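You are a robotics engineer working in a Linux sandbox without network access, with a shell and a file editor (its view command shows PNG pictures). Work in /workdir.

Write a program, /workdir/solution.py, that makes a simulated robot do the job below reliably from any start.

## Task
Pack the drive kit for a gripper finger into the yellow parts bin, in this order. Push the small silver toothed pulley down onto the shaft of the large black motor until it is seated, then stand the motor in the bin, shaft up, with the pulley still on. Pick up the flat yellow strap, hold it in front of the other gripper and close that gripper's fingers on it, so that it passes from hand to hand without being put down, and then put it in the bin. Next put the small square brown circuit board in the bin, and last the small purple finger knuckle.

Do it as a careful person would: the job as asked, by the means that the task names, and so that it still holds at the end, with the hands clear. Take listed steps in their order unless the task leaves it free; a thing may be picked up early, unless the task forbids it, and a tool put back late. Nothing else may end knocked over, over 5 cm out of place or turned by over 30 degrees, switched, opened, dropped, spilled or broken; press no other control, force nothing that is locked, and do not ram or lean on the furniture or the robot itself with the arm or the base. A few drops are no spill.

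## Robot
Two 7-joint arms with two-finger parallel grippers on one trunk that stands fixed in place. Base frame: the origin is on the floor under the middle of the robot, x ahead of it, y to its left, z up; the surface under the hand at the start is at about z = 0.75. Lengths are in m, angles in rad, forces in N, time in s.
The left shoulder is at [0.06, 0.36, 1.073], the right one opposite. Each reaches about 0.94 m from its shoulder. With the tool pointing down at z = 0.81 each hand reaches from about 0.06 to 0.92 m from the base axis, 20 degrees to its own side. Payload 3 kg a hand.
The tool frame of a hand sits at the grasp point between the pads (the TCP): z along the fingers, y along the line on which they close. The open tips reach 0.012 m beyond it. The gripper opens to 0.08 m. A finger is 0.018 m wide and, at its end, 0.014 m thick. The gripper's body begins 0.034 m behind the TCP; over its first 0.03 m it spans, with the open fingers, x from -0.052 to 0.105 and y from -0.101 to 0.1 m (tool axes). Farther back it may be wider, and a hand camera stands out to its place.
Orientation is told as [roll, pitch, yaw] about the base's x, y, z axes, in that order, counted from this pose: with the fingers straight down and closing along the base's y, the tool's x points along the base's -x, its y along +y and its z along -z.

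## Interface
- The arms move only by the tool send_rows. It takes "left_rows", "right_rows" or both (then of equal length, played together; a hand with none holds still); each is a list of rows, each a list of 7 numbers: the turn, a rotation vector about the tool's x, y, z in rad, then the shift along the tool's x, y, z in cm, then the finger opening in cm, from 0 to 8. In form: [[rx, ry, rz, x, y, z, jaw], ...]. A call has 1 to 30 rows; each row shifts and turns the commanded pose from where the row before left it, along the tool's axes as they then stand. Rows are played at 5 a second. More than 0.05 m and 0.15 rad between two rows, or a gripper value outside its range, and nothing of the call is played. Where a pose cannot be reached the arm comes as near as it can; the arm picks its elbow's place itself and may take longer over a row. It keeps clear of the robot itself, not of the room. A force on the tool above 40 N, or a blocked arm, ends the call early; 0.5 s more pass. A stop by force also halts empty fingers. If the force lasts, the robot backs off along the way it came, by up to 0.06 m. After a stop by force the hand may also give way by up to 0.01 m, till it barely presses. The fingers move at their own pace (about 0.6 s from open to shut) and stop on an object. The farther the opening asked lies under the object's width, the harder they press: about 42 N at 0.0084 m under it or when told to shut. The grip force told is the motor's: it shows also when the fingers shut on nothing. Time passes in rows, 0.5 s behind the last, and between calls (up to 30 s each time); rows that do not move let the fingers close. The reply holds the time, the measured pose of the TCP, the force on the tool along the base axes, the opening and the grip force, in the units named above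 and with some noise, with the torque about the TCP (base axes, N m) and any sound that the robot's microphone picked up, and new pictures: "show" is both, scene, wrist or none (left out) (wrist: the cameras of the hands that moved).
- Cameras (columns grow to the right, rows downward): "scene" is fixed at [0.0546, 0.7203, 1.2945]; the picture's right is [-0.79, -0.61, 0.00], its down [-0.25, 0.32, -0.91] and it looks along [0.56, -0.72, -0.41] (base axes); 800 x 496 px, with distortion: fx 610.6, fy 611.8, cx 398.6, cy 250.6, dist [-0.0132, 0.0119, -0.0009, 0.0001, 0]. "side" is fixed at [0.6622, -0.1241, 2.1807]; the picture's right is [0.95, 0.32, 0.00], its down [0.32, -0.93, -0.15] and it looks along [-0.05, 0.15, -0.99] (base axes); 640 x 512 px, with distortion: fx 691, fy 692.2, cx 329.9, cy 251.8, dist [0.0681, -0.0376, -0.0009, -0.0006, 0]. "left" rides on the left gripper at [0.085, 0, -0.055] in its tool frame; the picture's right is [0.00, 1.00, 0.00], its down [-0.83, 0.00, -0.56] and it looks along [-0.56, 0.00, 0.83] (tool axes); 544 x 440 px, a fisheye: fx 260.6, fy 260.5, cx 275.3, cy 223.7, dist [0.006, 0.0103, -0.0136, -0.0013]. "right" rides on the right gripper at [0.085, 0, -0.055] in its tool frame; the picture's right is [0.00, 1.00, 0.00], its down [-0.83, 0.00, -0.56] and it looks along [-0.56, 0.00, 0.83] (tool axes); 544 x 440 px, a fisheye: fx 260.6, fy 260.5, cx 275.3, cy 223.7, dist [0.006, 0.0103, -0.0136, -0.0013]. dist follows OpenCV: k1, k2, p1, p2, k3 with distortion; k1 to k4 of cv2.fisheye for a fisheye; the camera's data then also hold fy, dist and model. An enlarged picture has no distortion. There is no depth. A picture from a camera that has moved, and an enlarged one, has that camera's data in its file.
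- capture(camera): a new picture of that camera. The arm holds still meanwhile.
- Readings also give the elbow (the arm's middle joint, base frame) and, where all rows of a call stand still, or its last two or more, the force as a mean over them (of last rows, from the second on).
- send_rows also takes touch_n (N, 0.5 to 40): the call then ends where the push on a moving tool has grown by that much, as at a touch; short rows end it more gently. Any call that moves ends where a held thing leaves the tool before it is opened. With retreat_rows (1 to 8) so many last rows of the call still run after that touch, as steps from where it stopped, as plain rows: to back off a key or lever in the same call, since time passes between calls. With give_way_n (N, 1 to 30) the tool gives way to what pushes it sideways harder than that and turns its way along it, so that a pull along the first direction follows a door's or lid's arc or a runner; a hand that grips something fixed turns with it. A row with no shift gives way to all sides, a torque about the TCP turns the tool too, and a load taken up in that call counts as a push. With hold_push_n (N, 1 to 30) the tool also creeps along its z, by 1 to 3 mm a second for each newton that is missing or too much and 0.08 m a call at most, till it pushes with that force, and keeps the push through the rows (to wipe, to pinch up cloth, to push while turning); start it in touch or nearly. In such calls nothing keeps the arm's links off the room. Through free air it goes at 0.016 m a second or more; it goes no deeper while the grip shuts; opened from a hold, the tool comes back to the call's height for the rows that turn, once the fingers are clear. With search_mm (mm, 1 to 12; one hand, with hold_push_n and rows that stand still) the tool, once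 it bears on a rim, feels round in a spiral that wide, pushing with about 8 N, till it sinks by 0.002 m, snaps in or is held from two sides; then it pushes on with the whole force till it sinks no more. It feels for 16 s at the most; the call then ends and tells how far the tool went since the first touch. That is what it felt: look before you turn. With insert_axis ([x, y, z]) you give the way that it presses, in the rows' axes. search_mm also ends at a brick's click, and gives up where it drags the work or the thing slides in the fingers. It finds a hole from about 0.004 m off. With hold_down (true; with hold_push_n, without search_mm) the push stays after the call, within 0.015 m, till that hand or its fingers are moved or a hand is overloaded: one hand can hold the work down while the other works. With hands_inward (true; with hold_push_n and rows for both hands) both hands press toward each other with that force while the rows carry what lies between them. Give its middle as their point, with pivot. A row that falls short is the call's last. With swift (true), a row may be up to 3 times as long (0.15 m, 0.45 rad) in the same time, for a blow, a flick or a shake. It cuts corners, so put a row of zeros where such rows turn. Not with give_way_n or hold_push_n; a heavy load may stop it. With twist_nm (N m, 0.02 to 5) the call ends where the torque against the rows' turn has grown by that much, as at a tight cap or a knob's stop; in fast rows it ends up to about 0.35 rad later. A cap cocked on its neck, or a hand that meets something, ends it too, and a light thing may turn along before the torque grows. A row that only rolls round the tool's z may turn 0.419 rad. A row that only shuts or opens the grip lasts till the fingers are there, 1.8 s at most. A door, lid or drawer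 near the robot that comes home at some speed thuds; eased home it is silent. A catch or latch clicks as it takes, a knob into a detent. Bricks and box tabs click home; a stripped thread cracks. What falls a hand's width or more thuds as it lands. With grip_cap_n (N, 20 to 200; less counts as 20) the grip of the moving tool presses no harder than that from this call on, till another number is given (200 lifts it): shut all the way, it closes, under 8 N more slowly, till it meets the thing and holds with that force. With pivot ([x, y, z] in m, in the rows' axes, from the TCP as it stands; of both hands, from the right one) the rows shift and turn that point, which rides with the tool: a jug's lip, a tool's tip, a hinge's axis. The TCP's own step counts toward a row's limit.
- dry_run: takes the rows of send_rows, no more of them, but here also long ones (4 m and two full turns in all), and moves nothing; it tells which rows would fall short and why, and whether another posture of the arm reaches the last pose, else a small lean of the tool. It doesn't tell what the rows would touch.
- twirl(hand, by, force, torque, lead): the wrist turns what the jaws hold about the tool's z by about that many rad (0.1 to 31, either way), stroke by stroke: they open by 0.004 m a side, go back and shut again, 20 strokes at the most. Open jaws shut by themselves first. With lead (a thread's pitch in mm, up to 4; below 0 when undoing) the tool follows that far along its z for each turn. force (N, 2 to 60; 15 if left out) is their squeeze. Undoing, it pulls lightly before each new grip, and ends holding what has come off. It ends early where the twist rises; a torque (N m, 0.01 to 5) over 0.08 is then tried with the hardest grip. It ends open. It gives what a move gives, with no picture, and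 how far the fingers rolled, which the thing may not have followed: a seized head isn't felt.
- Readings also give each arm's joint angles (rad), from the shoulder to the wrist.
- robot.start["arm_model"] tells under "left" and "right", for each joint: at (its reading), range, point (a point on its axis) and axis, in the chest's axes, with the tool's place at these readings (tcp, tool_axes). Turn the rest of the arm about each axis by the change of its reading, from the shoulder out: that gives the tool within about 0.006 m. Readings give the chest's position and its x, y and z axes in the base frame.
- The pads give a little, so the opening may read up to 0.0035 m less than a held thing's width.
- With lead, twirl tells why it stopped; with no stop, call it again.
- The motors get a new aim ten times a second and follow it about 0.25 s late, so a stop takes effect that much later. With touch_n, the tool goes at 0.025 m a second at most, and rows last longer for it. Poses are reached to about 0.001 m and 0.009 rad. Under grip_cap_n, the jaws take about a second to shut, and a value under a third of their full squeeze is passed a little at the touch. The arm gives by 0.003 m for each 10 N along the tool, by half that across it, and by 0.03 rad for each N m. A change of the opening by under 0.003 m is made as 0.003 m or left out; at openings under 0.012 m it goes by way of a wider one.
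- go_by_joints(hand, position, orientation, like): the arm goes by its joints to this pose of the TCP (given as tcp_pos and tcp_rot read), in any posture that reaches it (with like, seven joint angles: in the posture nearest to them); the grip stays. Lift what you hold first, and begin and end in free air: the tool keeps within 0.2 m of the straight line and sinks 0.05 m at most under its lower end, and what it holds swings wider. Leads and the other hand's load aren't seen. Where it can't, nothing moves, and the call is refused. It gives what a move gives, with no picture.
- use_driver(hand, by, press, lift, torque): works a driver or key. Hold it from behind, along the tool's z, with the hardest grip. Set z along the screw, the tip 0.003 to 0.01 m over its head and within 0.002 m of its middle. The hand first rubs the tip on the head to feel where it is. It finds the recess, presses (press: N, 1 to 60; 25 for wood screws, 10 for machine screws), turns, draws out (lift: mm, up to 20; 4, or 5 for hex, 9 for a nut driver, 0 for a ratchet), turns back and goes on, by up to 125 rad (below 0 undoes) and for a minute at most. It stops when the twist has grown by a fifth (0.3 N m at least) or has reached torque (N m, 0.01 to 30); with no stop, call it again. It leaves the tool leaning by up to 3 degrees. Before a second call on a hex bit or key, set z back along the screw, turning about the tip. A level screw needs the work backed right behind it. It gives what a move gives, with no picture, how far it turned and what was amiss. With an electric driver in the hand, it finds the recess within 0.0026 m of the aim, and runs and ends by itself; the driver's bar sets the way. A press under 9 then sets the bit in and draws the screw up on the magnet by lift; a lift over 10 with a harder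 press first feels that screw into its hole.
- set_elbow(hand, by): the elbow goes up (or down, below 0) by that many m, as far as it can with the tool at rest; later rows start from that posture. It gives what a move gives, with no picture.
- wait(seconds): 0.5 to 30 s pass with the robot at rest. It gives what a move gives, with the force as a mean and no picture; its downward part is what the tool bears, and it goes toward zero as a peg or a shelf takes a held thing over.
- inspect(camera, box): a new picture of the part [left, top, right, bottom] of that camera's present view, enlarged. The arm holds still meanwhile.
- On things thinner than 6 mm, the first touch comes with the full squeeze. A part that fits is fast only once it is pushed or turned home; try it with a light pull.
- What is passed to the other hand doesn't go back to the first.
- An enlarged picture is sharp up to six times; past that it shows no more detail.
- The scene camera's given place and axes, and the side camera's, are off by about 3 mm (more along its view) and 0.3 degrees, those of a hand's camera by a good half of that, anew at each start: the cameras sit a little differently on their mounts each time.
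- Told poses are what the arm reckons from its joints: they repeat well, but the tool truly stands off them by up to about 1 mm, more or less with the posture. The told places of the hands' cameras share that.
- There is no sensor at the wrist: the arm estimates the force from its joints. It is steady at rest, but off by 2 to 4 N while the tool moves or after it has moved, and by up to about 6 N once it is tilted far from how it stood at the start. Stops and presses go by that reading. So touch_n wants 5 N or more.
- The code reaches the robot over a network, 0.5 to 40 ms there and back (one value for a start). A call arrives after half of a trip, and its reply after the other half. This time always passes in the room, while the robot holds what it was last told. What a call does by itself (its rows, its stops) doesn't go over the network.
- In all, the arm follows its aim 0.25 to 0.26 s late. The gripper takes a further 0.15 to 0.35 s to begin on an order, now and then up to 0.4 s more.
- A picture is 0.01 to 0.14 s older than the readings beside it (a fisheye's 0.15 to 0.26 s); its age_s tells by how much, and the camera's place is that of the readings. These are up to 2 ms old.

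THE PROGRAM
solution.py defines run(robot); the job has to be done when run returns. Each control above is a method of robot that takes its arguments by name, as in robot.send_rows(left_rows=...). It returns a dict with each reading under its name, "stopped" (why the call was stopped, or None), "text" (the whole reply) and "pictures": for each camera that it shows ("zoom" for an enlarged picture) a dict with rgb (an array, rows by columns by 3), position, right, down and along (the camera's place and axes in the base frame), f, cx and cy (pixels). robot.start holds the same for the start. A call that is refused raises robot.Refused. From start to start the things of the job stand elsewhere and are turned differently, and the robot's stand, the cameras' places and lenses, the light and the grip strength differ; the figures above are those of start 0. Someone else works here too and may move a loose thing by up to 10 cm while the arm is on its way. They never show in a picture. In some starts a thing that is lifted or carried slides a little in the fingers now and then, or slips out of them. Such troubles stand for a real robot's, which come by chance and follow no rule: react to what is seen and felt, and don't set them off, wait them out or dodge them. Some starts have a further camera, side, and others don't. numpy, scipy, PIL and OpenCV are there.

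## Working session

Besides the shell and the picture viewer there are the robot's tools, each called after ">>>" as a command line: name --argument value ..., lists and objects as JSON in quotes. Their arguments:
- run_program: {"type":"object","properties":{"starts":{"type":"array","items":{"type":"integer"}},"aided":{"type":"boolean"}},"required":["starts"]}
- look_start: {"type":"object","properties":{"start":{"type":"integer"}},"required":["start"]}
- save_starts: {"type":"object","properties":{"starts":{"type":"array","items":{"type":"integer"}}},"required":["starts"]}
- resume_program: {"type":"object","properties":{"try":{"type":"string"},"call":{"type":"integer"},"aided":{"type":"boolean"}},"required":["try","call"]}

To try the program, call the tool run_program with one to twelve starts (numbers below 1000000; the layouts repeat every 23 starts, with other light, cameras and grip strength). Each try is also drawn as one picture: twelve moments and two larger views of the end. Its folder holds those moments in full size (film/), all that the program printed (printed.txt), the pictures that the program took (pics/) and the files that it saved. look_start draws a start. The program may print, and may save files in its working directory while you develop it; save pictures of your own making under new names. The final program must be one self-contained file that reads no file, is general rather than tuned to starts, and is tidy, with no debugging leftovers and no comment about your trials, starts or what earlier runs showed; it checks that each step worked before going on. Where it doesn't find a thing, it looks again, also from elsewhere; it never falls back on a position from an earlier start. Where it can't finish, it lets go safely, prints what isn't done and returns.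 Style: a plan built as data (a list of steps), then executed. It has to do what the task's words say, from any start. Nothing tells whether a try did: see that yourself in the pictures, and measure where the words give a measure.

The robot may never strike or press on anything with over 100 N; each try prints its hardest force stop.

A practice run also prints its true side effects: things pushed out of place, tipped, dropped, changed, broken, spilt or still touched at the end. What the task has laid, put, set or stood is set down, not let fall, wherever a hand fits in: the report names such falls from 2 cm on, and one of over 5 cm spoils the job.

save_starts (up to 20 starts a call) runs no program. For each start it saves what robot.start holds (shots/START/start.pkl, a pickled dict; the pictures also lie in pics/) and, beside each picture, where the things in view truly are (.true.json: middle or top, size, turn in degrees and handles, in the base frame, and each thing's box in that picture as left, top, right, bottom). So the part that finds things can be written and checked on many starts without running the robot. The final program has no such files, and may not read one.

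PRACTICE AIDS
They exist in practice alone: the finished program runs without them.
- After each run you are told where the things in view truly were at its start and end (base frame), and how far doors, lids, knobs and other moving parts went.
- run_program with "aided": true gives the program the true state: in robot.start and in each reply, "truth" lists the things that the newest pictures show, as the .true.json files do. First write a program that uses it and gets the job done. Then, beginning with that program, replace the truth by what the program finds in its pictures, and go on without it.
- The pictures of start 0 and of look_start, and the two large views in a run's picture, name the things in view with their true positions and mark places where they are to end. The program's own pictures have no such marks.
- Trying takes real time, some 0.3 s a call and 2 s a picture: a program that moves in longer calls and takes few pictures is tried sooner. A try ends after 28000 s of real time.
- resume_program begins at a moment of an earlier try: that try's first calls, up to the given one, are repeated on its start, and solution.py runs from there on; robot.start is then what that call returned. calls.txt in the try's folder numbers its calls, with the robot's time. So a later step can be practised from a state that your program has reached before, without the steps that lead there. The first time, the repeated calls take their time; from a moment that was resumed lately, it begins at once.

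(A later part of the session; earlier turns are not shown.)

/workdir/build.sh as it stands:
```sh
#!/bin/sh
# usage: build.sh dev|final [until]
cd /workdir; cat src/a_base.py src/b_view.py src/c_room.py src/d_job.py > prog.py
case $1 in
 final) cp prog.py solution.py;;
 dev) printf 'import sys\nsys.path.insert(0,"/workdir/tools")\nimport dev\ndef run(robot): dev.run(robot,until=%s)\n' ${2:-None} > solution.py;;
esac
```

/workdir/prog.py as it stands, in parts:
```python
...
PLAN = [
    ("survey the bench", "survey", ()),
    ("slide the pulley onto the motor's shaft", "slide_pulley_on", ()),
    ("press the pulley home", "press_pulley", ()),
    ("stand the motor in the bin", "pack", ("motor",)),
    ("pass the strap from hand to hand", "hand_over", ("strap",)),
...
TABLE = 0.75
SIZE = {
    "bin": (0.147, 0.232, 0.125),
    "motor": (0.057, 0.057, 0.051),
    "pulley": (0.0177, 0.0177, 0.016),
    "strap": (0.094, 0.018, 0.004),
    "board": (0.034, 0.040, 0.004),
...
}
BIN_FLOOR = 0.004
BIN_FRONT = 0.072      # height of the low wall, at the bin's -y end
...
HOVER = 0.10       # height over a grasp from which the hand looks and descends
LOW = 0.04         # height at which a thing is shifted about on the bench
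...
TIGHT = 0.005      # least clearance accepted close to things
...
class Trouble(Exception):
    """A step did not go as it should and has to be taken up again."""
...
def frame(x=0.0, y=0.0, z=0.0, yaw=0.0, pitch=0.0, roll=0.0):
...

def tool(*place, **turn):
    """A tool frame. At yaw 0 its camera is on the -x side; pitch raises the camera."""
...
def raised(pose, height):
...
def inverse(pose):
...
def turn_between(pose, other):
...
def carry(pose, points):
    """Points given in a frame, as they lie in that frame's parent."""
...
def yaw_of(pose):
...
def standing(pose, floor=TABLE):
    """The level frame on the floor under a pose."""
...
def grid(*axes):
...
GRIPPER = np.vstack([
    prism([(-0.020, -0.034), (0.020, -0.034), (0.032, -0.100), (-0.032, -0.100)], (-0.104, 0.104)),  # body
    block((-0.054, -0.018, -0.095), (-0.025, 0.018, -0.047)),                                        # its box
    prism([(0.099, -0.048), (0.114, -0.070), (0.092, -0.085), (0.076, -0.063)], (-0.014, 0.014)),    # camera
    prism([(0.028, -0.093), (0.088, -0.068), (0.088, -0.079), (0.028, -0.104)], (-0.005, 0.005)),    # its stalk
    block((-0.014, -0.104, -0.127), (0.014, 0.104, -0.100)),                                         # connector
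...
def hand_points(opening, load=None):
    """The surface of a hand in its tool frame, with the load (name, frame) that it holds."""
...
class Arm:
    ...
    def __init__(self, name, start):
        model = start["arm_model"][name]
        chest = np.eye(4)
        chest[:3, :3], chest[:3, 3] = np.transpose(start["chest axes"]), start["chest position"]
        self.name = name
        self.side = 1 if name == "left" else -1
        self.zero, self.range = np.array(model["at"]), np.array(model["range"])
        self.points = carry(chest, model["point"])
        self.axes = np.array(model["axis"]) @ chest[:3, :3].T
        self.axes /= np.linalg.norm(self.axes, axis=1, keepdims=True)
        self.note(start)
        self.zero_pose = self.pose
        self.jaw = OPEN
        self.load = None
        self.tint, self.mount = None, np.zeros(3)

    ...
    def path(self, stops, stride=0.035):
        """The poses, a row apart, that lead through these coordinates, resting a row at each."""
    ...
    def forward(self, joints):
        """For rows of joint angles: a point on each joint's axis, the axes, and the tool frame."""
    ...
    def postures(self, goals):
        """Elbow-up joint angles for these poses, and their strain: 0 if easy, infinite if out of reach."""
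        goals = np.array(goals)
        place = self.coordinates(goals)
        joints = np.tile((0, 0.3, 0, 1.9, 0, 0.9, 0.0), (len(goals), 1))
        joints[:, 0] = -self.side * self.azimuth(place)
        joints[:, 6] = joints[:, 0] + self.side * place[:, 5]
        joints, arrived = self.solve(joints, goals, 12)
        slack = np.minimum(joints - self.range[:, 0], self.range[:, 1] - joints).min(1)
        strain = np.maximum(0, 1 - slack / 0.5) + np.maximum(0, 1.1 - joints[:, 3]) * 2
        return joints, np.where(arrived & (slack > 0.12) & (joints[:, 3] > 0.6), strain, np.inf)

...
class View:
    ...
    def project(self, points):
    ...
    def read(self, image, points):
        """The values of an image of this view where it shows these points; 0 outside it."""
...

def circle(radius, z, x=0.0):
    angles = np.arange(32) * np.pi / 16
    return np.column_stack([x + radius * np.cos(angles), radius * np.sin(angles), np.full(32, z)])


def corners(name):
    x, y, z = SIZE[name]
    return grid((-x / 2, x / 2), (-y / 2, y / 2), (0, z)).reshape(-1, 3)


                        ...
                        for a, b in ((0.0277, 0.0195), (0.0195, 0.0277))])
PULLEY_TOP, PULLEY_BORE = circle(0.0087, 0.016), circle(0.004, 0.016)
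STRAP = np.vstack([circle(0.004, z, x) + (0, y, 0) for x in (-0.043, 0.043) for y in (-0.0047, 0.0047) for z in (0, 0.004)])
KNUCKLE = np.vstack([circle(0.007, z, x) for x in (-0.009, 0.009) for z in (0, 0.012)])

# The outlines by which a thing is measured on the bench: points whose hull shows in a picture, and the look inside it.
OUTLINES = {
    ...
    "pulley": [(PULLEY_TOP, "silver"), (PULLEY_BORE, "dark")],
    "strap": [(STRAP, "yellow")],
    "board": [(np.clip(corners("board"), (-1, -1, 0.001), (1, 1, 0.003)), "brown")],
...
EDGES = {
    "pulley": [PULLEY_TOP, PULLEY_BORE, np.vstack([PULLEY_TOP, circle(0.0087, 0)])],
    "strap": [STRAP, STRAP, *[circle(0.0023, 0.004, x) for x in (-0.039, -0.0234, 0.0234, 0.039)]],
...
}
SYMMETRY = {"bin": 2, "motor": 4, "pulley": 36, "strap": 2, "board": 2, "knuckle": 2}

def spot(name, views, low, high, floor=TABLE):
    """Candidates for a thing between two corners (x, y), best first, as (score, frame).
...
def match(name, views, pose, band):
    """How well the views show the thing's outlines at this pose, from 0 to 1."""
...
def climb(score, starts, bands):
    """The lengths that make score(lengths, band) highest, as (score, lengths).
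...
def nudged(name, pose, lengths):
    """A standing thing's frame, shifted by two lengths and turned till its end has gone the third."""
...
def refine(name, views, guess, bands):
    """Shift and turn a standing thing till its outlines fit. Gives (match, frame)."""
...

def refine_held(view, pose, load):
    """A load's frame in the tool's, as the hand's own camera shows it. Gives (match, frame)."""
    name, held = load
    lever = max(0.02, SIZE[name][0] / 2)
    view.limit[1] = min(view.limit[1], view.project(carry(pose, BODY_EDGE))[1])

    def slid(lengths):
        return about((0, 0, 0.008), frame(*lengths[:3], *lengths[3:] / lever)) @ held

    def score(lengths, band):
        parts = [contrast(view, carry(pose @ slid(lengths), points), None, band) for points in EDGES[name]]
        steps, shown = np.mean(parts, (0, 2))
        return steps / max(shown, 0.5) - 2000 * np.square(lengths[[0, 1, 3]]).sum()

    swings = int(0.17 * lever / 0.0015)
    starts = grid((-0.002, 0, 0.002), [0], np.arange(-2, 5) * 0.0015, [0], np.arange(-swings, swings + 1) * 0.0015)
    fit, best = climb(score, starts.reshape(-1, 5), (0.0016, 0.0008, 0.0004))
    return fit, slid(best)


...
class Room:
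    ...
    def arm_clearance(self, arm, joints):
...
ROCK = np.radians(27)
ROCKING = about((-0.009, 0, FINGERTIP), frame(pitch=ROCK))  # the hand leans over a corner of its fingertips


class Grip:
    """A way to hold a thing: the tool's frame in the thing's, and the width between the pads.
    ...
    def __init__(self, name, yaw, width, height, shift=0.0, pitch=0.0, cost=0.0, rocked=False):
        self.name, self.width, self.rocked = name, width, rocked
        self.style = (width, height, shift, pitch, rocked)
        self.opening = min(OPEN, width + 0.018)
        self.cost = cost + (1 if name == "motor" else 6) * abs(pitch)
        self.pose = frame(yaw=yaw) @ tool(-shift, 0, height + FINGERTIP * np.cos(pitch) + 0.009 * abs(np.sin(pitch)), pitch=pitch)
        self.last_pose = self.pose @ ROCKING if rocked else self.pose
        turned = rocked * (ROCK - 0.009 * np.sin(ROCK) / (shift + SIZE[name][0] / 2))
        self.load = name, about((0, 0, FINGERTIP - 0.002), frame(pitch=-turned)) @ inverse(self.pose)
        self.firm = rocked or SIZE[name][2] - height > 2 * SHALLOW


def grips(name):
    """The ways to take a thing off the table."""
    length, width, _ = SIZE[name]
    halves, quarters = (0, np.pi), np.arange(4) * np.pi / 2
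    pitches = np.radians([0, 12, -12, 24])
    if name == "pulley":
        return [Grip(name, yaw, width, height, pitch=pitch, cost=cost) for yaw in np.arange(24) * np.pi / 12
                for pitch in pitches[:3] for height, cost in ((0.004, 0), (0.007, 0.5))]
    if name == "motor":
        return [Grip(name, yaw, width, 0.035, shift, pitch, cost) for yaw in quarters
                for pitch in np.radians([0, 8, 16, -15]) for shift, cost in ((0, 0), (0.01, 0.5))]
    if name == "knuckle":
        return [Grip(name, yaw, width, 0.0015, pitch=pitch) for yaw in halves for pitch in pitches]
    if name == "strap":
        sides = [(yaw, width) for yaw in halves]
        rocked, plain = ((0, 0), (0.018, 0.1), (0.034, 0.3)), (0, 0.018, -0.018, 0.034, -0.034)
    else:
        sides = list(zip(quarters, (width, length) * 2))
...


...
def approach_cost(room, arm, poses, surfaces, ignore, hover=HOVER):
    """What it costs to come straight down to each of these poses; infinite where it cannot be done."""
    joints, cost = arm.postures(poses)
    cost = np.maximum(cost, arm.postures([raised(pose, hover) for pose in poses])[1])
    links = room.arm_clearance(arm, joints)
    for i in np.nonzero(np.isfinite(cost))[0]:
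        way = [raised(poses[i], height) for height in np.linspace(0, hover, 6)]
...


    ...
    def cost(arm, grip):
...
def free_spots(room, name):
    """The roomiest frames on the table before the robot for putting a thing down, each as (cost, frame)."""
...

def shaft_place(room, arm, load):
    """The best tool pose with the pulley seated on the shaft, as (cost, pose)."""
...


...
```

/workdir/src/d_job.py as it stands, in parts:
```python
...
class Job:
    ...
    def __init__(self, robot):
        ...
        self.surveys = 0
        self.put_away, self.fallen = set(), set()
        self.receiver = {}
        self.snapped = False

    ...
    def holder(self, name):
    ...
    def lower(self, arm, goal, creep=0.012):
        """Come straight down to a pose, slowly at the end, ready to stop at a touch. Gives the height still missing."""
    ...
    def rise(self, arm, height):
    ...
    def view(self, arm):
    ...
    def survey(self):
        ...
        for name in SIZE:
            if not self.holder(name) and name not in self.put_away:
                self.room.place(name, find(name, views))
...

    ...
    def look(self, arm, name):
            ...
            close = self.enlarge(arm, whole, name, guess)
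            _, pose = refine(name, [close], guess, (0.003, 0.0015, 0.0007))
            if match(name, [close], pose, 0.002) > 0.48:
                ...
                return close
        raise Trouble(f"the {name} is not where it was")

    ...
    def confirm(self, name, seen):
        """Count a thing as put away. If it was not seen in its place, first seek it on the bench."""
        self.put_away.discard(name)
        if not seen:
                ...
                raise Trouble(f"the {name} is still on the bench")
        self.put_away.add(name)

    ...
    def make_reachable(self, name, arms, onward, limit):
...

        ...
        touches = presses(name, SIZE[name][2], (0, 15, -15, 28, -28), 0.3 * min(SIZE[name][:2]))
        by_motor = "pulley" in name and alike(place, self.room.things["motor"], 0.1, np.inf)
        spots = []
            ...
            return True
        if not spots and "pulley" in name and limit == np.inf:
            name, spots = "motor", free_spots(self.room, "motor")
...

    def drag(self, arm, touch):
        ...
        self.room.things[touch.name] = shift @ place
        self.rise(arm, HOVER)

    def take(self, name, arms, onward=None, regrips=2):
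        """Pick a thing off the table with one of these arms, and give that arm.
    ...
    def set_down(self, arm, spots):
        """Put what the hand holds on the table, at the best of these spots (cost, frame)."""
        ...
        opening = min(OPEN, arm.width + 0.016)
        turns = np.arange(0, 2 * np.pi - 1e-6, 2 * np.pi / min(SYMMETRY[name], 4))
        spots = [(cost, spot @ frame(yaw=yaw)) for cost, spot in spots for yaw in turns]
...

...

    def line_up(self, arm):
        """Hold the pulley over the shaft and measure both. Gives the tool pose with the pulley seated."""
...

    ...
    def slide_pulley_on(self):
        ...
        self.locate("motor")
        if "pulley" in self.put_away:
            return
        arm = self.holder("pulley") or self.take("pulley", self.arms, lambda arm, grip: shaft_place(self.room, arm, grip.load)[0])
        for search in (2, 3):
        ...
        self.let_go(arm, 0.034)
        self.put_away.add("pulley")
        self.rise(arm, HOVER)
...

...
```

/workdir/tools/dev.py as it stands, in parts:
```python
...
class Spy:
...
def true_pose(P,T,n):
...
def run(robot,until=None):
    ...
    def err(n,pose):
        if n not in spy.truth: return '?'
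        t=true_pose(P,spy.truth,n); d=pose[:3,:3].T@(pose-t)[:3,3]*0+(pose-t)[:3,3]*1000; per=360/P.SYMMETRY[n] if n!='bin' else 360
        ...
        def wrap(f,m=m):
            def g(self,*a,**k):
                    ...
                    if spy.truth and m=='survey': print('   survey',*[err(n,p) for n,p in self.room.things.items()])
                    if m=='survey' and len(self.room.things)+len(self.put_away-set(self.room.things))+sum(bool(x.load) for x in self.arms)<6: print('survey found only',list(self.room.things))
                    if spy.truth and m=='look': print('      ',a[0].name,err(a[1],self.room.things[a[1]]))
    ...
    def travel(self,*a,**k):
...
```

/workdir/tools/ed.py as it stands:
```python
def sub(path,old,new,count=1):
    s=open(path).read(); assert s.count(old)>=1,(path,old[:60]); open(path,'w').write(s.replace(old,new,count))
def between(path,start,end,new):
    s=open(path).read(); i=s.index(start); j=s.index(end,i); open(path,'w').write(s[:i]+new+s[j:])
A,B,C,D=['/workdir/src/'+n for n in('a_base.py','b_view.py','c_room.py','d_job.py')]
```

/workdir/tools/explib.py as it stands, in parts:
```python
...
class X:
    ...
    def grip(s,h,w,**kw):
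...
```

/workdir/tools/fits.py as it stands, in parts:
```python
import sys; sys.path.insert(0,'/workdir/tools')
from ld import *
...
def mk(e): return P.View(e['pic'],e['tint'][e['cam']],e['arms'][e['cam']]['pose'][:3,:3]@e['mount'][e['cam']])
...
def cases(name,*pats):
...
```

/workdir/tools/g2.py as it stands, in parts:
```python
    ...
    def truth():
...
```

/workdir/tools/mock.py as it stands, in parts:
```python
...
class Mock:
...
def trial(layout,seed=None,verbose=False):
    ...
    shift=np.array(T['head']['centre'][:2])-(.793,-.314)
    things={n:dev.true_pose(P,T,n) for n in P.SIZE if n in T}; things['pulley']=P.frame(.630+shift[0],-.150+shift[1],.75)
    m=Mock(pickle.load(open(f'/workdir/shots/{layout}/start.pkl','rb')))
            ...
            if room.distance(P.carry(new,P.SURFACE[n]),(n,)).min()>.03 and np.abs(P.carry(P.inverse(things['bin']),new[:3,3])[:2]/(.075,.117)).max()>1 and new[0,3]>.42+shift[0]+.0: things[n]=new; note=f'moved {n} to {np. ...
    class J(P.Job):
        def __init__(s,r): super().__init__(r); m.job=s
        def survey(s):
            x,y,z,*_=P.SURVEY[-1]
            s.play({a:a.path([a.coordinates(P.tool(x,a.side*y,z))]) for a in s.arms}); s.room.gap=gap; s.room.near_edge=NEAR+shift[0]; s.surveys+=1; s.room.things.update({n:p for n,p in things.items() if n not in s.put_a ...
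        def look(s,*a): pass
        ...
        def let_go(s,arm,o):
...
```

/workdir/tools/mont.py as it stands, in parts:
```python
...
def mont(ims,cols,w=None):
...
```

View /workdir/v/a.png

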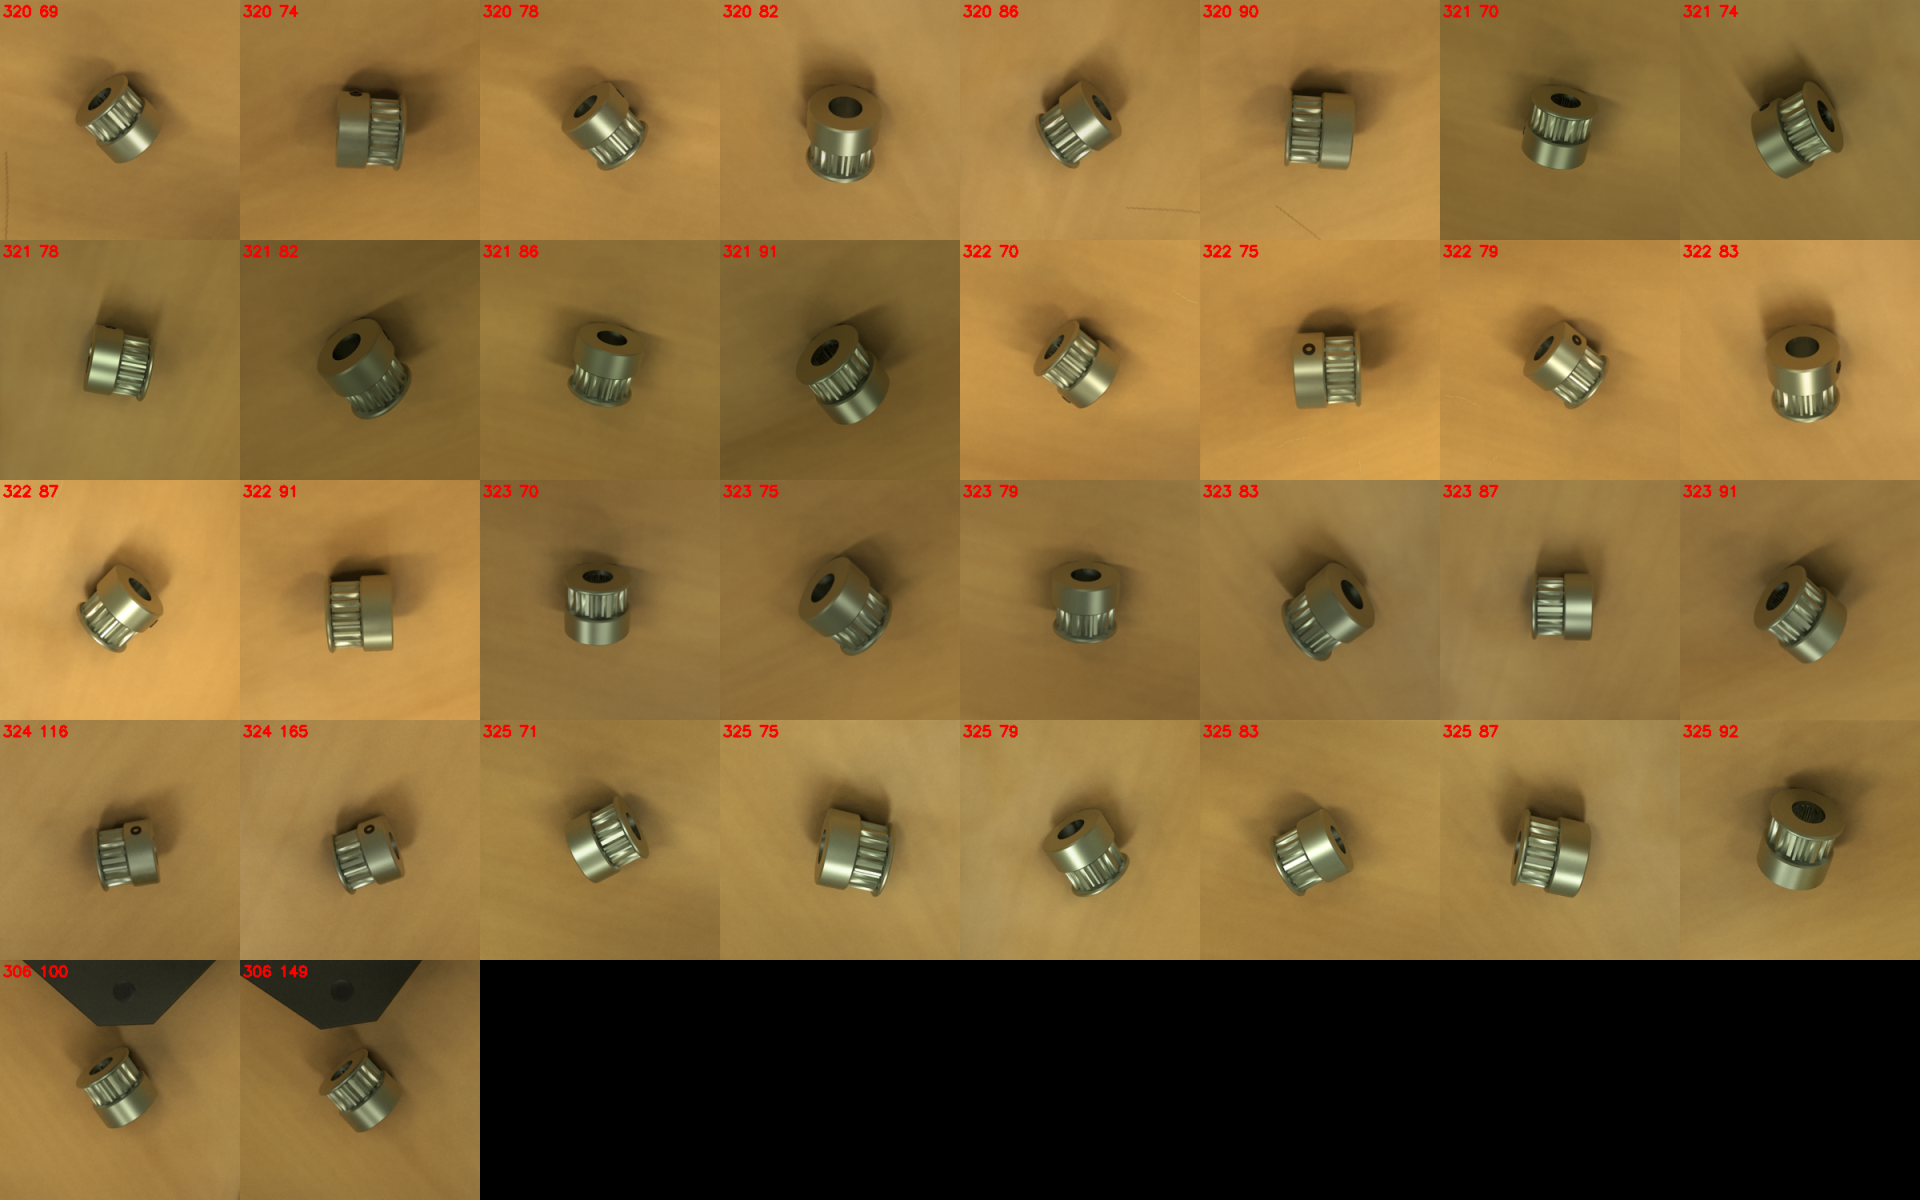

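```bash
cd /workdir && cat > /tmp/e.py <<'E'
import sys; sys.path.insert(0,'/workdir/tools')
from ed import *
sub(A,'''    "strap": (0.094''','''    "lying pulley": (0.016, 0.0177, 0.0177),
    "strap": (0.094''')
sub(B,'''PULLEY_TOP, PULLEY_BORE = circle(0.0087, 0.016), circle(0.004, 0.016)
''','''PULLEY_TOP, PULLEY_BORE = circle(0.0087, 0.016), circle(0.004, 0.016)
PULLEY = np.vstack([PULLEY_TOP, circle(0.0087, 0)])
TOPPLED = frame(0.008, 0, 0.00885, pitch=-np.pi / 2)  # the pulley's frame in a lying one's: its teeth are toward -x
LYING_PULLEY = carry(TOPPLED, PULLEY)
''')
sub(B,'''    "strap": [(STRAP, "yellow")],''','''    "lying pulley": [(LYING_PULLEY[LYING_PULLEY[:, 2] > 0.0135], "silver"), (LYING_PULLEY, None)],
    "strap": [(STRAP, "yellow")],''')
sub(B,'np.vstack([PULLEY_TOP, circle(0.0087, 0)])],','PULLEY],')
sub(B,'"pulley": 36,','"pulley": 36, "lying pulley": 1,')
sub(B,'''def refine_held(''','''def ribbing(view, pose):
    """How clearly a close view shows streaks along the teeth of a pulley that lies at this pose, from 0 to 1."""
    teeth = np.array([circle(0.008, z, count=96) for z in np.linspace(0.009, 0.014, 8)])
    upper = np.roll(teeth, 10, 1)[:, :21]
    light = view.read(view.light, carry(pose @ TOPPLED, upper))
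    return np.tanh(4 * (abs(np.diff(light.mean(0))).mean() - 0.5 * abs(np.diff(light, axis=0)).mean()))


def measure(name, view, guess):
    """The frame of a thing that a close view shows at about this guess, or None."""
    if name == "lying pulley":
        def score(lengths, band):
            pose = nudged(name, guess, lengths)
            return (match(name, [view], pose, band) + ribbing(view, pose)) / 2

        shifts = (-0.003, 0, 0.003)
        starts = grid(shifts, shifts, np.arange(24) * np.pi / 24 * SIZE[name][1]).reshape(-1, 3)
        _, best = climb(score, starts, (0.002, 0.001))
        return score(best, 0.002), nudged(name, guess, best)
    _, pose = refine(name, [view], guess, (0.003, 0.0015, 0.0007))
    return match(name, [view], pose, 0.002), pose


def refine_held(''')
between(B,'def circle','def corners','''def circle(radius, z, x=0.0, count=32):
    angles = np.arange(count) * 2 * np.pi / count
    return np.column_stack([x + radius * np.cos(angles), radius * np.sin(angles), np.full(count, z)])


''')
E
python /tmp/e.py; ./build.sh dev 2; cat > /tmp/a.py <<'E'
import sys; sys.path.insert(0,'/workdir/tools')
from fits import *
T=pickle.load(open('/workdir/runs/024_start324/trace.pkl','rb')); print([t['rep'].get('right_elbow') for t in T[61:65]])
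ims=[]; t0=time.time(); n='lying pulley'
for r,w,e in pickle.load(open('/workdir/v/lying.pkl','rb')):
    W,v=mk(w),mk(e); c=np.array(e['truth']['pulley']['centre'][:2]); row=[]
    for k in('pulley',n):
        cs=P.spot(k,[W],c-.15,c+.15); d=[np.linalg.norm(x[1][:2,3]-c) for x in cs]
        if not cs or min(d)>.01: row.append('NONE'); continue
        g=P.refine(k,[W],cs[np.argmin(d)][1],(.003,))[1]
        f,p=P.measure(n,v,g); fu,_=P.measure('pulley',v,g)
        row.append(f'rank {np.argmin(d)} {cs[np.argmin(d)][0]:.2f} up {fu:.2f} fit {f:.2f} rib {P.ribbing(v,p):.2f} e{np.linalg.norm(p[:2,3]-c)*1000:.1f} yaw {np.degrees(P.yaw_of(p)):4.0f}')
    print(r[9:],e['n'],' | '.join(row))
    im=np.ascontiguousarray(e['pic']['rgb'][...,::-1])
    for pts,col in((P.PULLEY_TOP,(0,0,255)),(P.circle(.0087,0),(255,0,0))): cv2.polylines(im,[v.project(P.carry(p@P.TOPPLED,pts)).astype(np.int32)],True,col,2)
    ims.append(cv2.resize(im,(300,300),interpolation=cv2.INTER_AREA))
cv2.imwrite('/workdir/v/a.png',mont(ims,9,1920)); print(time.time()-t0)
U=[]
for r,e in pickle.load(open('/workdir/v/cases.pkl','rb'))['pulley']:
    if e['truth']['pulley']['tilt']<5: U.append(P.measure(n,mk(e),P.standing(dev.true_pose(P,e['truth'],'pulley')))[0])
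print('upright as lying',np.sort(U)[-8:])
E
python /tmp/a.py
```

```text
[[0.1631, -0.0601, 1.1501], [0.171, -0.0531, 1.085], [0.1701, -0.0531, 1.0852], [0.1719, -0.053, 1.0661]]
320 69 rank 0 0.73 up 0.30 fit 0.64 rib 0.69 e1.9 yaw   58 | rank 0 0.74 up 0.16 fit 0.64 rib 0.69 e1.9 yaw   58
320 74 rank 0 0.81 up 0.38 fit 0.54 rib 0.38 e1.9 yaw   58 | rank 0 0.80 up 0.38 fit 0.55 rib 0.39 e2.0 yaw   57
320 78 rank 0 0.76 up 0.27 fit 0.67 rib 0.77 e1.0 yaw   58 | rank 0 0.74 up 0.27 fit 0.67 rib 0.77 e1.0 yaw   58
320 82 rank 0 0.71 up 0.23 fit 0.53 rib 0.78 e6.8 yaw -123 | rank 0 0.72 up 0.23 fit 0.66 rib 0.79 e0.2 yaw   57
320 86 rank 0 0.77 up 0.28 fit 0.71 rib 0.84 e0.7 yaw   57 | rank 0 0.77 up 0.26 fit 0.71 rib 0.84 e0.7 yaw   57
320 90 rank 0 0.78 up 0.35 fit 0.68 rib 0.66 e1.5 yaw   57 | rank 0 0.81 up 0.35 fit 0.68 rib 0.66 e1.5 yaw   57
321 70 rank 0 0.73 up 0.36 fit 0.67 rib 0.77 e1.2 yaw    6 | rank 0 0.71 up 0.35 fit 0.67 rib 0.77 e1.3 yaw    6
321 74 rank 0 0.80 up 0.38 fit 0.68 rib 0.68 e0.9 yaw    6 | rank 0 0.78 up 0.39 fit 0.68 rib 0.68 e0.9 yaw    6
321 78 rank 0 0.84 up 0.27 fit 0.76 rib 0.85 e1.1 yaw    6 | rank 0 0.80 up 0.28 fit 0.76 rib 0.85 e1.1 yaw    6
321 82 rank 0 0.77 up 0.31 fit 0.49 rib 0.40 e1.3 yaw    2 | rank 0 0.75 up 0.28 fit 0.47 rib 0.36 e1.5 yaw    5
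321 86 rank 0 0.73 up 0.28 fit 0.63 rib 0.68 e1.3 yaw    4 | rank 0 0.72 up 0.29 fit 0.63 rib 0.68 e1.3 yaw    4
321 91 rank 0 0.73 up 0.33 fit 0.66 rib 0.77 e0.9 yaw    5 | rank 0 0.69 up 0.37 fit 0.66 rib 0.77 e0.9 yaw    5
322 70 rank 0 0.74 up 0.27 fit 0.67 rib 0.75 e1.0 yaw   65 | rank 0 0.75 up 0.18 fit 0.67 rib 0.75 e1.0 yaw   65
322 75 rank 0 0.81 up 0.40 fit 0.60 rib 0.49 e1.3 yaw   65 | rank 0 0.78 up 0.39 fit 0.60 rib 0.49 e1.3 yaw   65
322 79 rank 0 0.79 up 0.25 fit 0.66 rib 0.72 e1.1 yaw   65 | rank 0 0.76 up 0.25 fit 0.66 rib 0.72 e1.1 yaw   65
322 83 rank 0 0.69 up 0.26 fit 0.61 rib 0.68 e1.1 yaw   64 | rank 0 0.71 up 0.22 fit 0.62 rib 0.70 e0.9 yaw   65
322 87 rank 0 0.79 up 0.23 fit 0.66 rib 0.73 e0.4 yaw   65 | rank 0 0.78 up 0.21 fit 0.66 rib 0.73 e0.4 yaw   65
322 91 rank 0 0.80 up 0.35 fit 0.71 rib 0.72 e0.7 yaw   65 | rank 0 0.80 up 0.34 fit 0.70 rib 0.71 e0.8 yaw   65
323 70 rank 0 0.77 up 0.38 fit 0.67 rib 0.76 e1.4 yaw   15 | rank 0 0.76 up 0.37 fit 0.67 rib 0.76 e1.4 yaw   15
323 75 rank 0 0.80 up 0.33 fit 0.51 rib 0.49 e3.0 yaw   14 | rank 0 0.77 up 0.31 fit 0.51 rib 0.49 e3.0 yaw   13
323 79 rank 0 0.73 up 0.33 fit 0.59 rib 0.63 e1.6 yaw   15 | rank 0 0.73 up 0.33 fit 0.59 rib 0.63 e1.6 yaw   15
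323 83 rank 0 0.76 up 0.35 fit 0.65 rib 0.71 e1.4 yaw   13 | rank 0 0.74 up 0.35 fit 0.65 rib 0.71 e1.4 yaw   14
323 87 rank 0 0.80 up 0.23 fit 0.71 rib 0.76 e0.8 yaw   16 | rank 0 0.77 up 0.23 fit 0.71 rib 0.76 e0.8 yaw   16
323 91 rank 0 0.75 up 0.38 fit 0.58 rib 0.58 e0.1 yaw   17 | rank 0 0.74 up 0.38 fit 0.58 rib 0.57 e0.1 yaw   18
324 116 rank 0 0.77 up 0.33 fit 0.65 rib 0.64 e1.8 yaw   48 | rank 0 0.77 up 0.33 fit 0.65 rib 0.64 e1.8 yaw   48
324 165 rank 0 0.81 up 0.33 fit 0.66 rib 0.70 e1.5 yaw   47 | rank 0 0.80 up 0.34 fit 0.65 rib 0.69 e1.6 yaw   48
325 71 rank 0 0.80 up 0.26 fit 0.69 rib 0.76 e2.9 yaw  -43 | rank 0 0.79 up 0.26 fit 0.69 rib 0.76 e2.9 yaw  -42
325 75 rank 0 0.85 up 0.33 fit 0.68 rib 0.73 e2.6 yaw  -41 | rank 0 0.83 up 0.33 fit 0.68 rib 0.73 e2.6 yaw  -41
325 79 rank 0 0.77 up 0.28 fit 0.71 rib 0.81 e2.5 yaw  -42 | rank 0 0.76 up 0.27 fit 0.70 rib 0.81 e2.5 yaw  -43
325 83 rank 0 0.81 up 0.20 fit 0.65 rib 0.66 e3.3 yaw  -42 | rank 0 0.80 up 0.23 fit 0.64 rib 0.65 e3.2 yaw  -44
325 87 rank 0 0.82 up 0.34 fit 0.63 rib 0.60 e3.1 yaw  -42 | rank 0 0.84 up 0.34 fit 0.63 rib 0.60 e3.1 yaw  -42
325 92 rank 0 0.66 up 0.36 fit 0.58 rib 0.66 e3.8 yaw  -41 | rank 0 0.70 up 0.22 fit 0.59 rib 0.69 e3.4 yaw  -42
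306 100 rank 0 0.74 up 0.38 fit 0.69 rib 0.76 e1.3 yaw   92 | rank 0 0.71 up 0.23 fit 0.69 rib 0.76 e1.3 yaw   92
306 149 rank 0 0.79 up 0.39 fit 0.69 rib 0.76 e0.9 yaw   93 | rank 0 0.78 up 0.39 fit 0.69 rib 0.76 e0.8 yaw   93
28.645052194595337
upright as lying [0.54 0.54 0.55 0.56 0.57 0.58 0.58 0.59]
```

View /workdir/v/a.png

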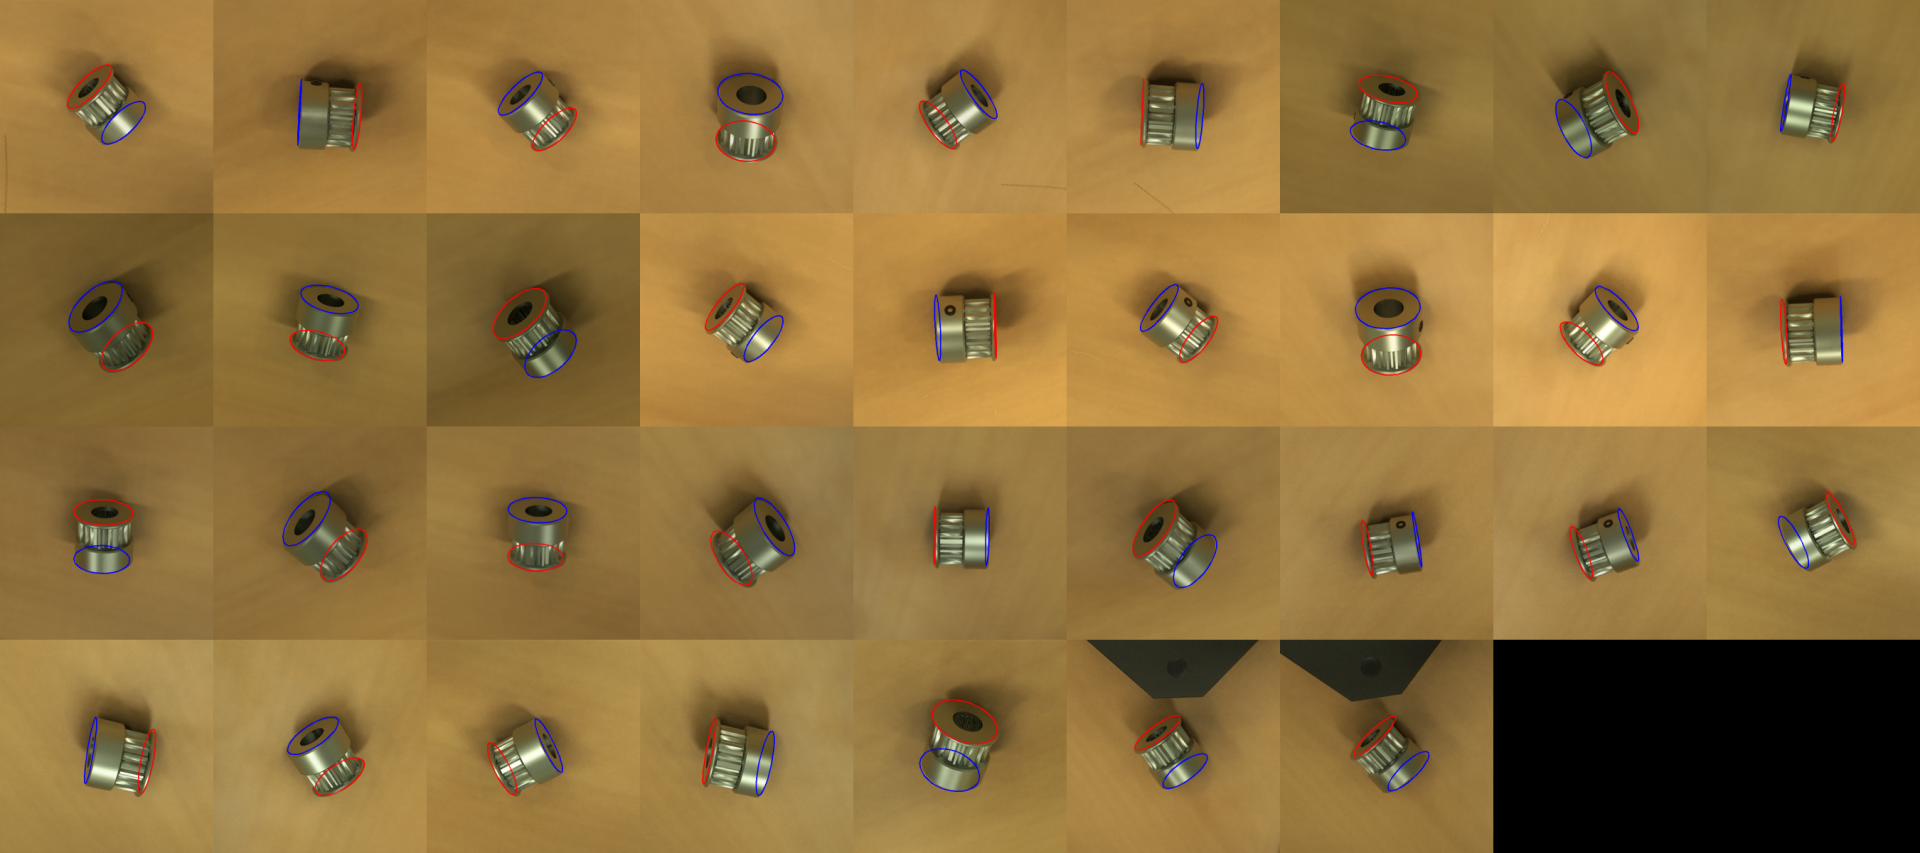

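```bash
cd /workdir && grep -c "lying pulley" src/*.py && grep -n "def measure\|def ribbing" src/b_view.py && cat > /tmp/a.py <<'E'
import sys; sys.path.insert(0,'/workdir/tools')
from fits import *
out=[]
for f in sorted(glob.glob('/workdir/runs/02[0234]*/trace.pkl')):
    T=pickle.load(open(f,'rb'))
    E=[(np.hypot(*t['rep'][a+'_elbow'][:2]),t['n'],a,t['rep'][a+'_elbow']) for t in T for a in('left','right') if a+'_elbow' in t['rep']]
    out.append((min(E),f.split('/')[-2]))
for o in sorted(out)[:10]: print('%.3f'%o[0][0],*o[0][1:],o[1])
st=pickle.load(open('/workdir/shots/0/start.pkl','rb')); a=P.Arm('right',st)
j,s=a.postures([P.tool(.6492,.1814,.8148,-2.702,1.155)]); print(j,s,a.forward(j)[0][0,3])
print(a.forward(np.array([[1.424, 1.435, -0.922, 1.536, 0.204, -0.44, -2.196]]))[0][0])
E
python /tmp/a.py
```

```text
src/a_base.py:1
src/b_view.py:3
src/c_room.py:0
src/d_job.py:0
220:def ribbing(view, pose):
228:def measure(name, view, guess):
0.106 231 left [0.0259, 0.103, 1.2709] 022_start312
0.118 259 left [0.0069, 0.118, 1.2861] 022_start302
0.118 69 right [0.0068, -0.1181, 1.2859] 024_start324
0.128 302 left [-0.0063, 0.1282, 1.2928] 023_start400
0.132 161 left [-0.011, 0.132, 1.2949] 023_start402
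0.143 348 right [-0.0181, -0.1419, 1.3031] 023_start405
0.151 145 left [-0.028, 0.148, 1.305] 022_start304
0.165 163 left [-0.0372, 0.161, 1.3131] 023_start403
0.169 333 left [-0.0398, 0.1641, 1.3142] 022_start303
0.188 118 right [0.1429, -0.1229, 1.2821] 022_start306
[[ 1.44  1.45 -0.95  1.54  0.18 -0.44 -2.15]] [0.72] [ 0.17 -0.05  1.06]
[[ 0.06 -0.36  1.07]
 [ 0.06 -0.36  1.07]
 [ 0.11 -0.05  1.12]
 [ 0.17 -0.05  1.07]
 [ 0.49  0.03  0.85]
 [ 0.49  0.03  0.85]
 [ 0.57  0.14  0.86]]
```

```bash
cd /workdir && cp -r src v/src_ctx7a && cat > /tmp/e.py <<'E'
import sys; sys.path.insert(0,'/workdir/tools')
from ed import *
# elbow against the chest
sub(A,'''        self.name = name
        self.side =''','''        self.name, self.chest = name, chest[:3, 3]
        self.side =''')
sub(A,'''        return joints, np.where(arrived & (slack > 0.12) & (joints[:, 3] > 0.6), strain, np.inf)''',
'''        elbow_free = np.linalg.norm(self.forward(joints)[0][:, 3] - self.chest, axis=1) > 0.21
        return joints, np.where(arrived & elbow_free & (slack > 0.12) & (joints[:, 3] > 0.6), strain, np.inf)''')
sub(A,'''BIN_FLOOR = 0.004''','''PULLEYS = ("pulley", "lying pulley")  # it is one of the two: on its hub, or on its side after a fall
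BIN_FLOOR = 0.004''')
between(B,'def measure','def refine_held','''def measure(name, view, guess):
    """Fit a thing to a close view of it. Gives (match, frame)."""
    def score(lengths, band):
        pose = nudged(name, guess, lengths)
        return match(name, [view], pose, band) + ribbing(view, pose)

    if name == "lying pulley":
        shifts, turns = (-0.003, 0, 0.003), np.arange(24) * np.pi / 24 * SIZE[name][1]
        pose = nudged(name, guess, climb(score, grid(shifts, shifts, turns).reshape(-1, 3), (0.002, 0.001))[1])
    else:
        _, pose = refine(name, [view], guess, (0.003, 0.0015, 0.0007))
    return match(name, [view], pose, 0.002), pose


''')
sub(C,'''(1 if name == "motor" else 6)''','''(1 if name in ("motor", "lying pulley") else 6)''')
sub(C,'''    if name == "motor":
        return [Grip(name, yaw, width, 0.035''','''    if name == "lying pulley":
        return [Grip(name, 0, width, 0.001, 0.005, np.radians(-22)), *[Grip(name, yaw, width, 0.002) for yaw in halves]]
    if name == "motor":
        return [Grip(name, yaw, width, 0.035''')
sub(C,'''    links = room.arm_clearance(arm, joints)
    for i in np.nonzero''','''    cost[[carry(pose, GRIPPER)[:, 2].min() < TABLE + TIGHT for pose in poses]] = np.inf
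    links = room.arm_clearance(arm, joints)
    for i in np.nonzero''')
sub(C,'''def shaft_place(''','''def table_place(room, arm, load, opening, spots):
    """The best of these spots (cost, frame) for putting a load down, as (cost, frame)."""
    name, held = load
    turns = np.arange(0, 2 * np.pi - 1e-6, 2 * np.pi / min(SYMMETRY[name], 4))
    spots = [(cost, spot @ frame(yaw=yaw)) for cost, spot in spots for yaw in turns]
    if not spots:
        return np.inf, None
    goals = [spot @ inverse(held) for _, spot in spots]
    costs = approach_cost(room, arm, goals, [hand_points(opening, load)] * len(goals), (name,))
    costs += [cost + 0.1 * turn_between(arm.pose, goal) for (cost, _), goal in zip(spots, goals)]
    return costs.min(), spots[costs.argmin()][1]


def shaft_place(''')
sub(C,'''# the hand leans over a corner of its fingertips
''','''# the hand leans over a corner of its fingertips
TIPPED = frame(z=0.0107, pitch=np.radians(68)) @ frame(z=-0.00885)  # a lying pulley, raised till it settles on its hub
''')
between(D,'''        turns = np.arange(0, 2 * np.pi - 1e-6''','''        self.rise(arm, HOVER)

    def take_stock''','''        cost, spot = table_place(self.room, arm, arm.load, opening, spots)
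        if not np.isfinite(cost):
            raise Trouble(f"found no place to put the {name} down")
        self.travel(arm, raised(spot @ inverse(held), LOW))
        self.lower(arm, raised(spot @ inverse(held), -0.001))
        self.let_go(arm, opening)
        self.room.things[name] = standing(spot)
''')
sub(D,'''        self.put_away, self.fallen = set(), set()
''','''        self.loose = set(SIZE) - {"lying pulley"}  # what is to be sought on the bench
        self.fallen = set()
''')
sub(D,'if not self.holder(name) and name not in self.put_away:','if name in self.loose and not self.holder(name):')
sub(D,'self.put_away.discard(name)','self.loose.add(name)')
sub(D,'self.put_away.add(name)','self.loose.remove(name)')
sub(D,'self.put_away.add("pulley")','self.loose.remove("pulley")')
sub(D,'''        if "pulley" in self.put_away:
            return
''','''        if "lying pulley" in self.loose:
            self.stand_up("lying pulley")
        if "pulley" not in self.loose:
            return
''')
between(D,'''            _, pose = refine(name, [close], guess, (0.003, 0.0015''','''        raise Trouble(f"the {name} is not where it was")''','''            fits = {kind: measure(kind, close, guess) for kind in (PULLEYS if name in PULLEYS else [name])}
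            kind = max(fits, key=lambda kind: fits[kind][0])
            if fits[kind][0] > 0.45:
                self.room.things[kind] = fits[kind][1]
                if kind != name:
                    self.loose ^= {name, kind}
                    raise Trouble("the pulley has been turned over")
                return close
''')
sub(D,'"pulley" in name and alike','name in PULLEYS and alike')
sub(D,'"pulley" in name and limit','name in PULLEYS and limit')
sub(D,'''    def line_up(self''','''    def stand_up(self, name):
        """Raise a lying pulley's toothed end so far that it settles on its hub when it is let go."""
        def spots():
            return [(cost, spot @ TIPPED) for cost, spot in free_spots(self.room, name)]

        def onward(arm, grip):
            return table_place(self.room, arm, grip.load, grip.opening, spots())[0]

        self.set_down(self.holder(name) or self.take(name, self.arms, onward), spots())
        self.room.things["pulley"] = self.room.things.pop(name)
        self.loose ^= set(PULLEYS)

    def line_up(self''')
sub('/workdir/tools/dev.py',"len(self.room.things)+len(self.put_away-set(self.room.things))+sum(bool(x.load) for x in self.arms)<6","any(n not in self.room.things and not self.holder(n) for n in self.loose)")
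sub('/workdir/tools/dev.py',"""        if n not in spy.truth: return '?'""","""        if n=='lying pulley' and 'pulley' in spy.truth: return f"lying{np.round((pose[:2,3]-spy.truth['pulley']['centre'][:2])*1000,1)} yaw {np.degrees(P.yaw_of(pose)):.0f} tilt {spy.truth['pulley']['tilt']}"
        if n not in spy.truth: return '?'""")
sub('/workdir/tools/mock.py',"if n not in s.put_away","if n in s.loose")
sub('/workdir/tools/mock.py',"for n in P.SIZE if n in T}","for n in P.SIZE if n in T}; LY=os.environ.get('LYING')")
sub('/workdir/tools/mock.py',"""    class J(P.Job):
        def __init__(s,r): super().__init__(r); m.job=s""","""    if LY: things['lying pulley']=things.pop('pulley')@P.frame(yaw=np.random.default_rng(layout+(seed or 0)).uniform(0,6.3)); del P.PLAN[3:]
    class J(P.Job):
        def __init__(s,r):
            super().__init__(r); m.job=s
            if LY: s.loose^=set(P.PULLEYS)""")
E
python /tmp/e.py; ./build.sh dev; export OMP_NUM_THREADS=1; (LYING=1 timeout 550 python tools/mock.py -1 0 1 2 3 4 5 6 7 8 9 10 11 > v/m1.txt 2>&1 &  LYING=1 timeout 550 python tools/mock.py 3 12 13 14 15 16 17 18 19 20 21 22 > v/m2.txt 2>&1; wait); cat v/m1.txt v/m2.txt | cut -c1-260
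```

```text
0  98s cpu 28s RELAY lying pulley inf [ 0.6 -0.06] [lying pulley clear 38 pitch -22] reset left
1  94s cpu 31s RELAY lying pulley inf [ 0.54 -0.06] [lying pulley clear 43 pitch -22]
2  81s cpu 13s [lying pulley clear 12 pitch -22] reset right
3  72s cpu 9s [lying pulley clear 22 pitch -22]
4  95s cpu 14s RELAY lying pulley inf [ 0.63 -0.1 ] [lying pulley clear 21 pitch -22]
5  125s cpu 28s [motor clear 24 pitch 8] RELAY lying pulley inf [ 0.68 -0.05] RELAY lying pulley inf [ 0.7 -0.11] [lying pulley clear 22 pitch -22]
6  9s cpu 10s Traceback (most recent call last): File "/workdir/tools/mock.py", line 84, in trial try: P.run(m) ~~~~~^^^ File "/workdir/prog.py", line 1523, in run if attempt(job, title, getattr(job, step), *arguments): ~~~~~~~^^^^^^^^^^^^^^^^^^^^^^^^^^^^^^^^^
7  72s cpu 14s [lying pulley clear 6 pitch -22]
8  102s cpu 30s RELAY lying pulley inf [ 0.54 -0.06] [lying pulley clear 19 pitch -22] reset right
9  79s cpu 15s [lying pulley clear 16 pitch -22] reset left
10  93s cpu 18s [lying pulley clear 19 pitch -22]
11  76s cpu 9s [lying pulley clear 29 pitch -22] reset right
12 moved motor to [ 0.605 -0.286] 73s cpu 6s [lying pulley clear 36 pitch -22] reset right
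13 moved pulley to [ 0.545 -0.08 ] 76s cpu 13s [lying pulley clear 11 pitch -22]
14 moved board to [ 0.493 -0.178] 70s cpu 11s [lying pulley clear 31 pitch -22]
15 moved board to [ 0.581 -0.274] 135s cpu 30s RELAY lying pulley inf [ 0.63 -0.15] RELAY lying pulley inf [ 0.57 -0.17] [lying pulley clear 19 pitch -22] reset left reset right
16 moved motor to [ 0.706 -0.269] 101s cpu 30s [lying pulley clear 8 pitch 0] RELAY lying pulley inf [ 0.67 -0.06] [lying pulley clear 22 pitch -22] reset right
17 moved board to [ 0.441 -0.043] 298s cpu 111s RELAY lying pulley inf [ 0.63 -0.05] RELAY lying pulley inf [ 0.69 -0.05]slide the pulley onto the motor's shaft: found no way to get at the lying pulley reset left RELAY lying pulley inf [ 0.69 -0.05] RELAY lyin
18 moved motor to [ 0.421 -0.174] 11s cpu 11s Traceback (most recent call last): File "/workdir/tools/mock.py", line 84, in trial try: P.run(m) ~~~~~^^^ File "/workdir/prog.py", line 1523, in run if attempt(job, title, getattr(job, step), *arguments): ~~~~~~~^
19 moved board to [ 0.836 -0.124] 106s cpu 26s [lying pulley clear 7 pitch 0] RELAY lying pulley inf [ 0.59 -0.12] [lying pulley clear 24 pitch -22] reset left
20 moved pulley to [ 0.664 -0.099] 97s cpu 9s [lying pulley clear 11 pitch -22]
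21 moved board to [ 0.434 -0.152] 117s cpu 36s RELAY lying pulley inf [ 0.63 -0.1 ] RELAY lying pulley inf [ 0.49 -0.06] [lying pulley clear 23 pitch -22] reset left
22 moved motor to [0.553 0.058] 94s cpu 31s RELAY lying pulley inf [ 0.49 -0.06] [lying pulley clear 19 pitch -22] reset left
```

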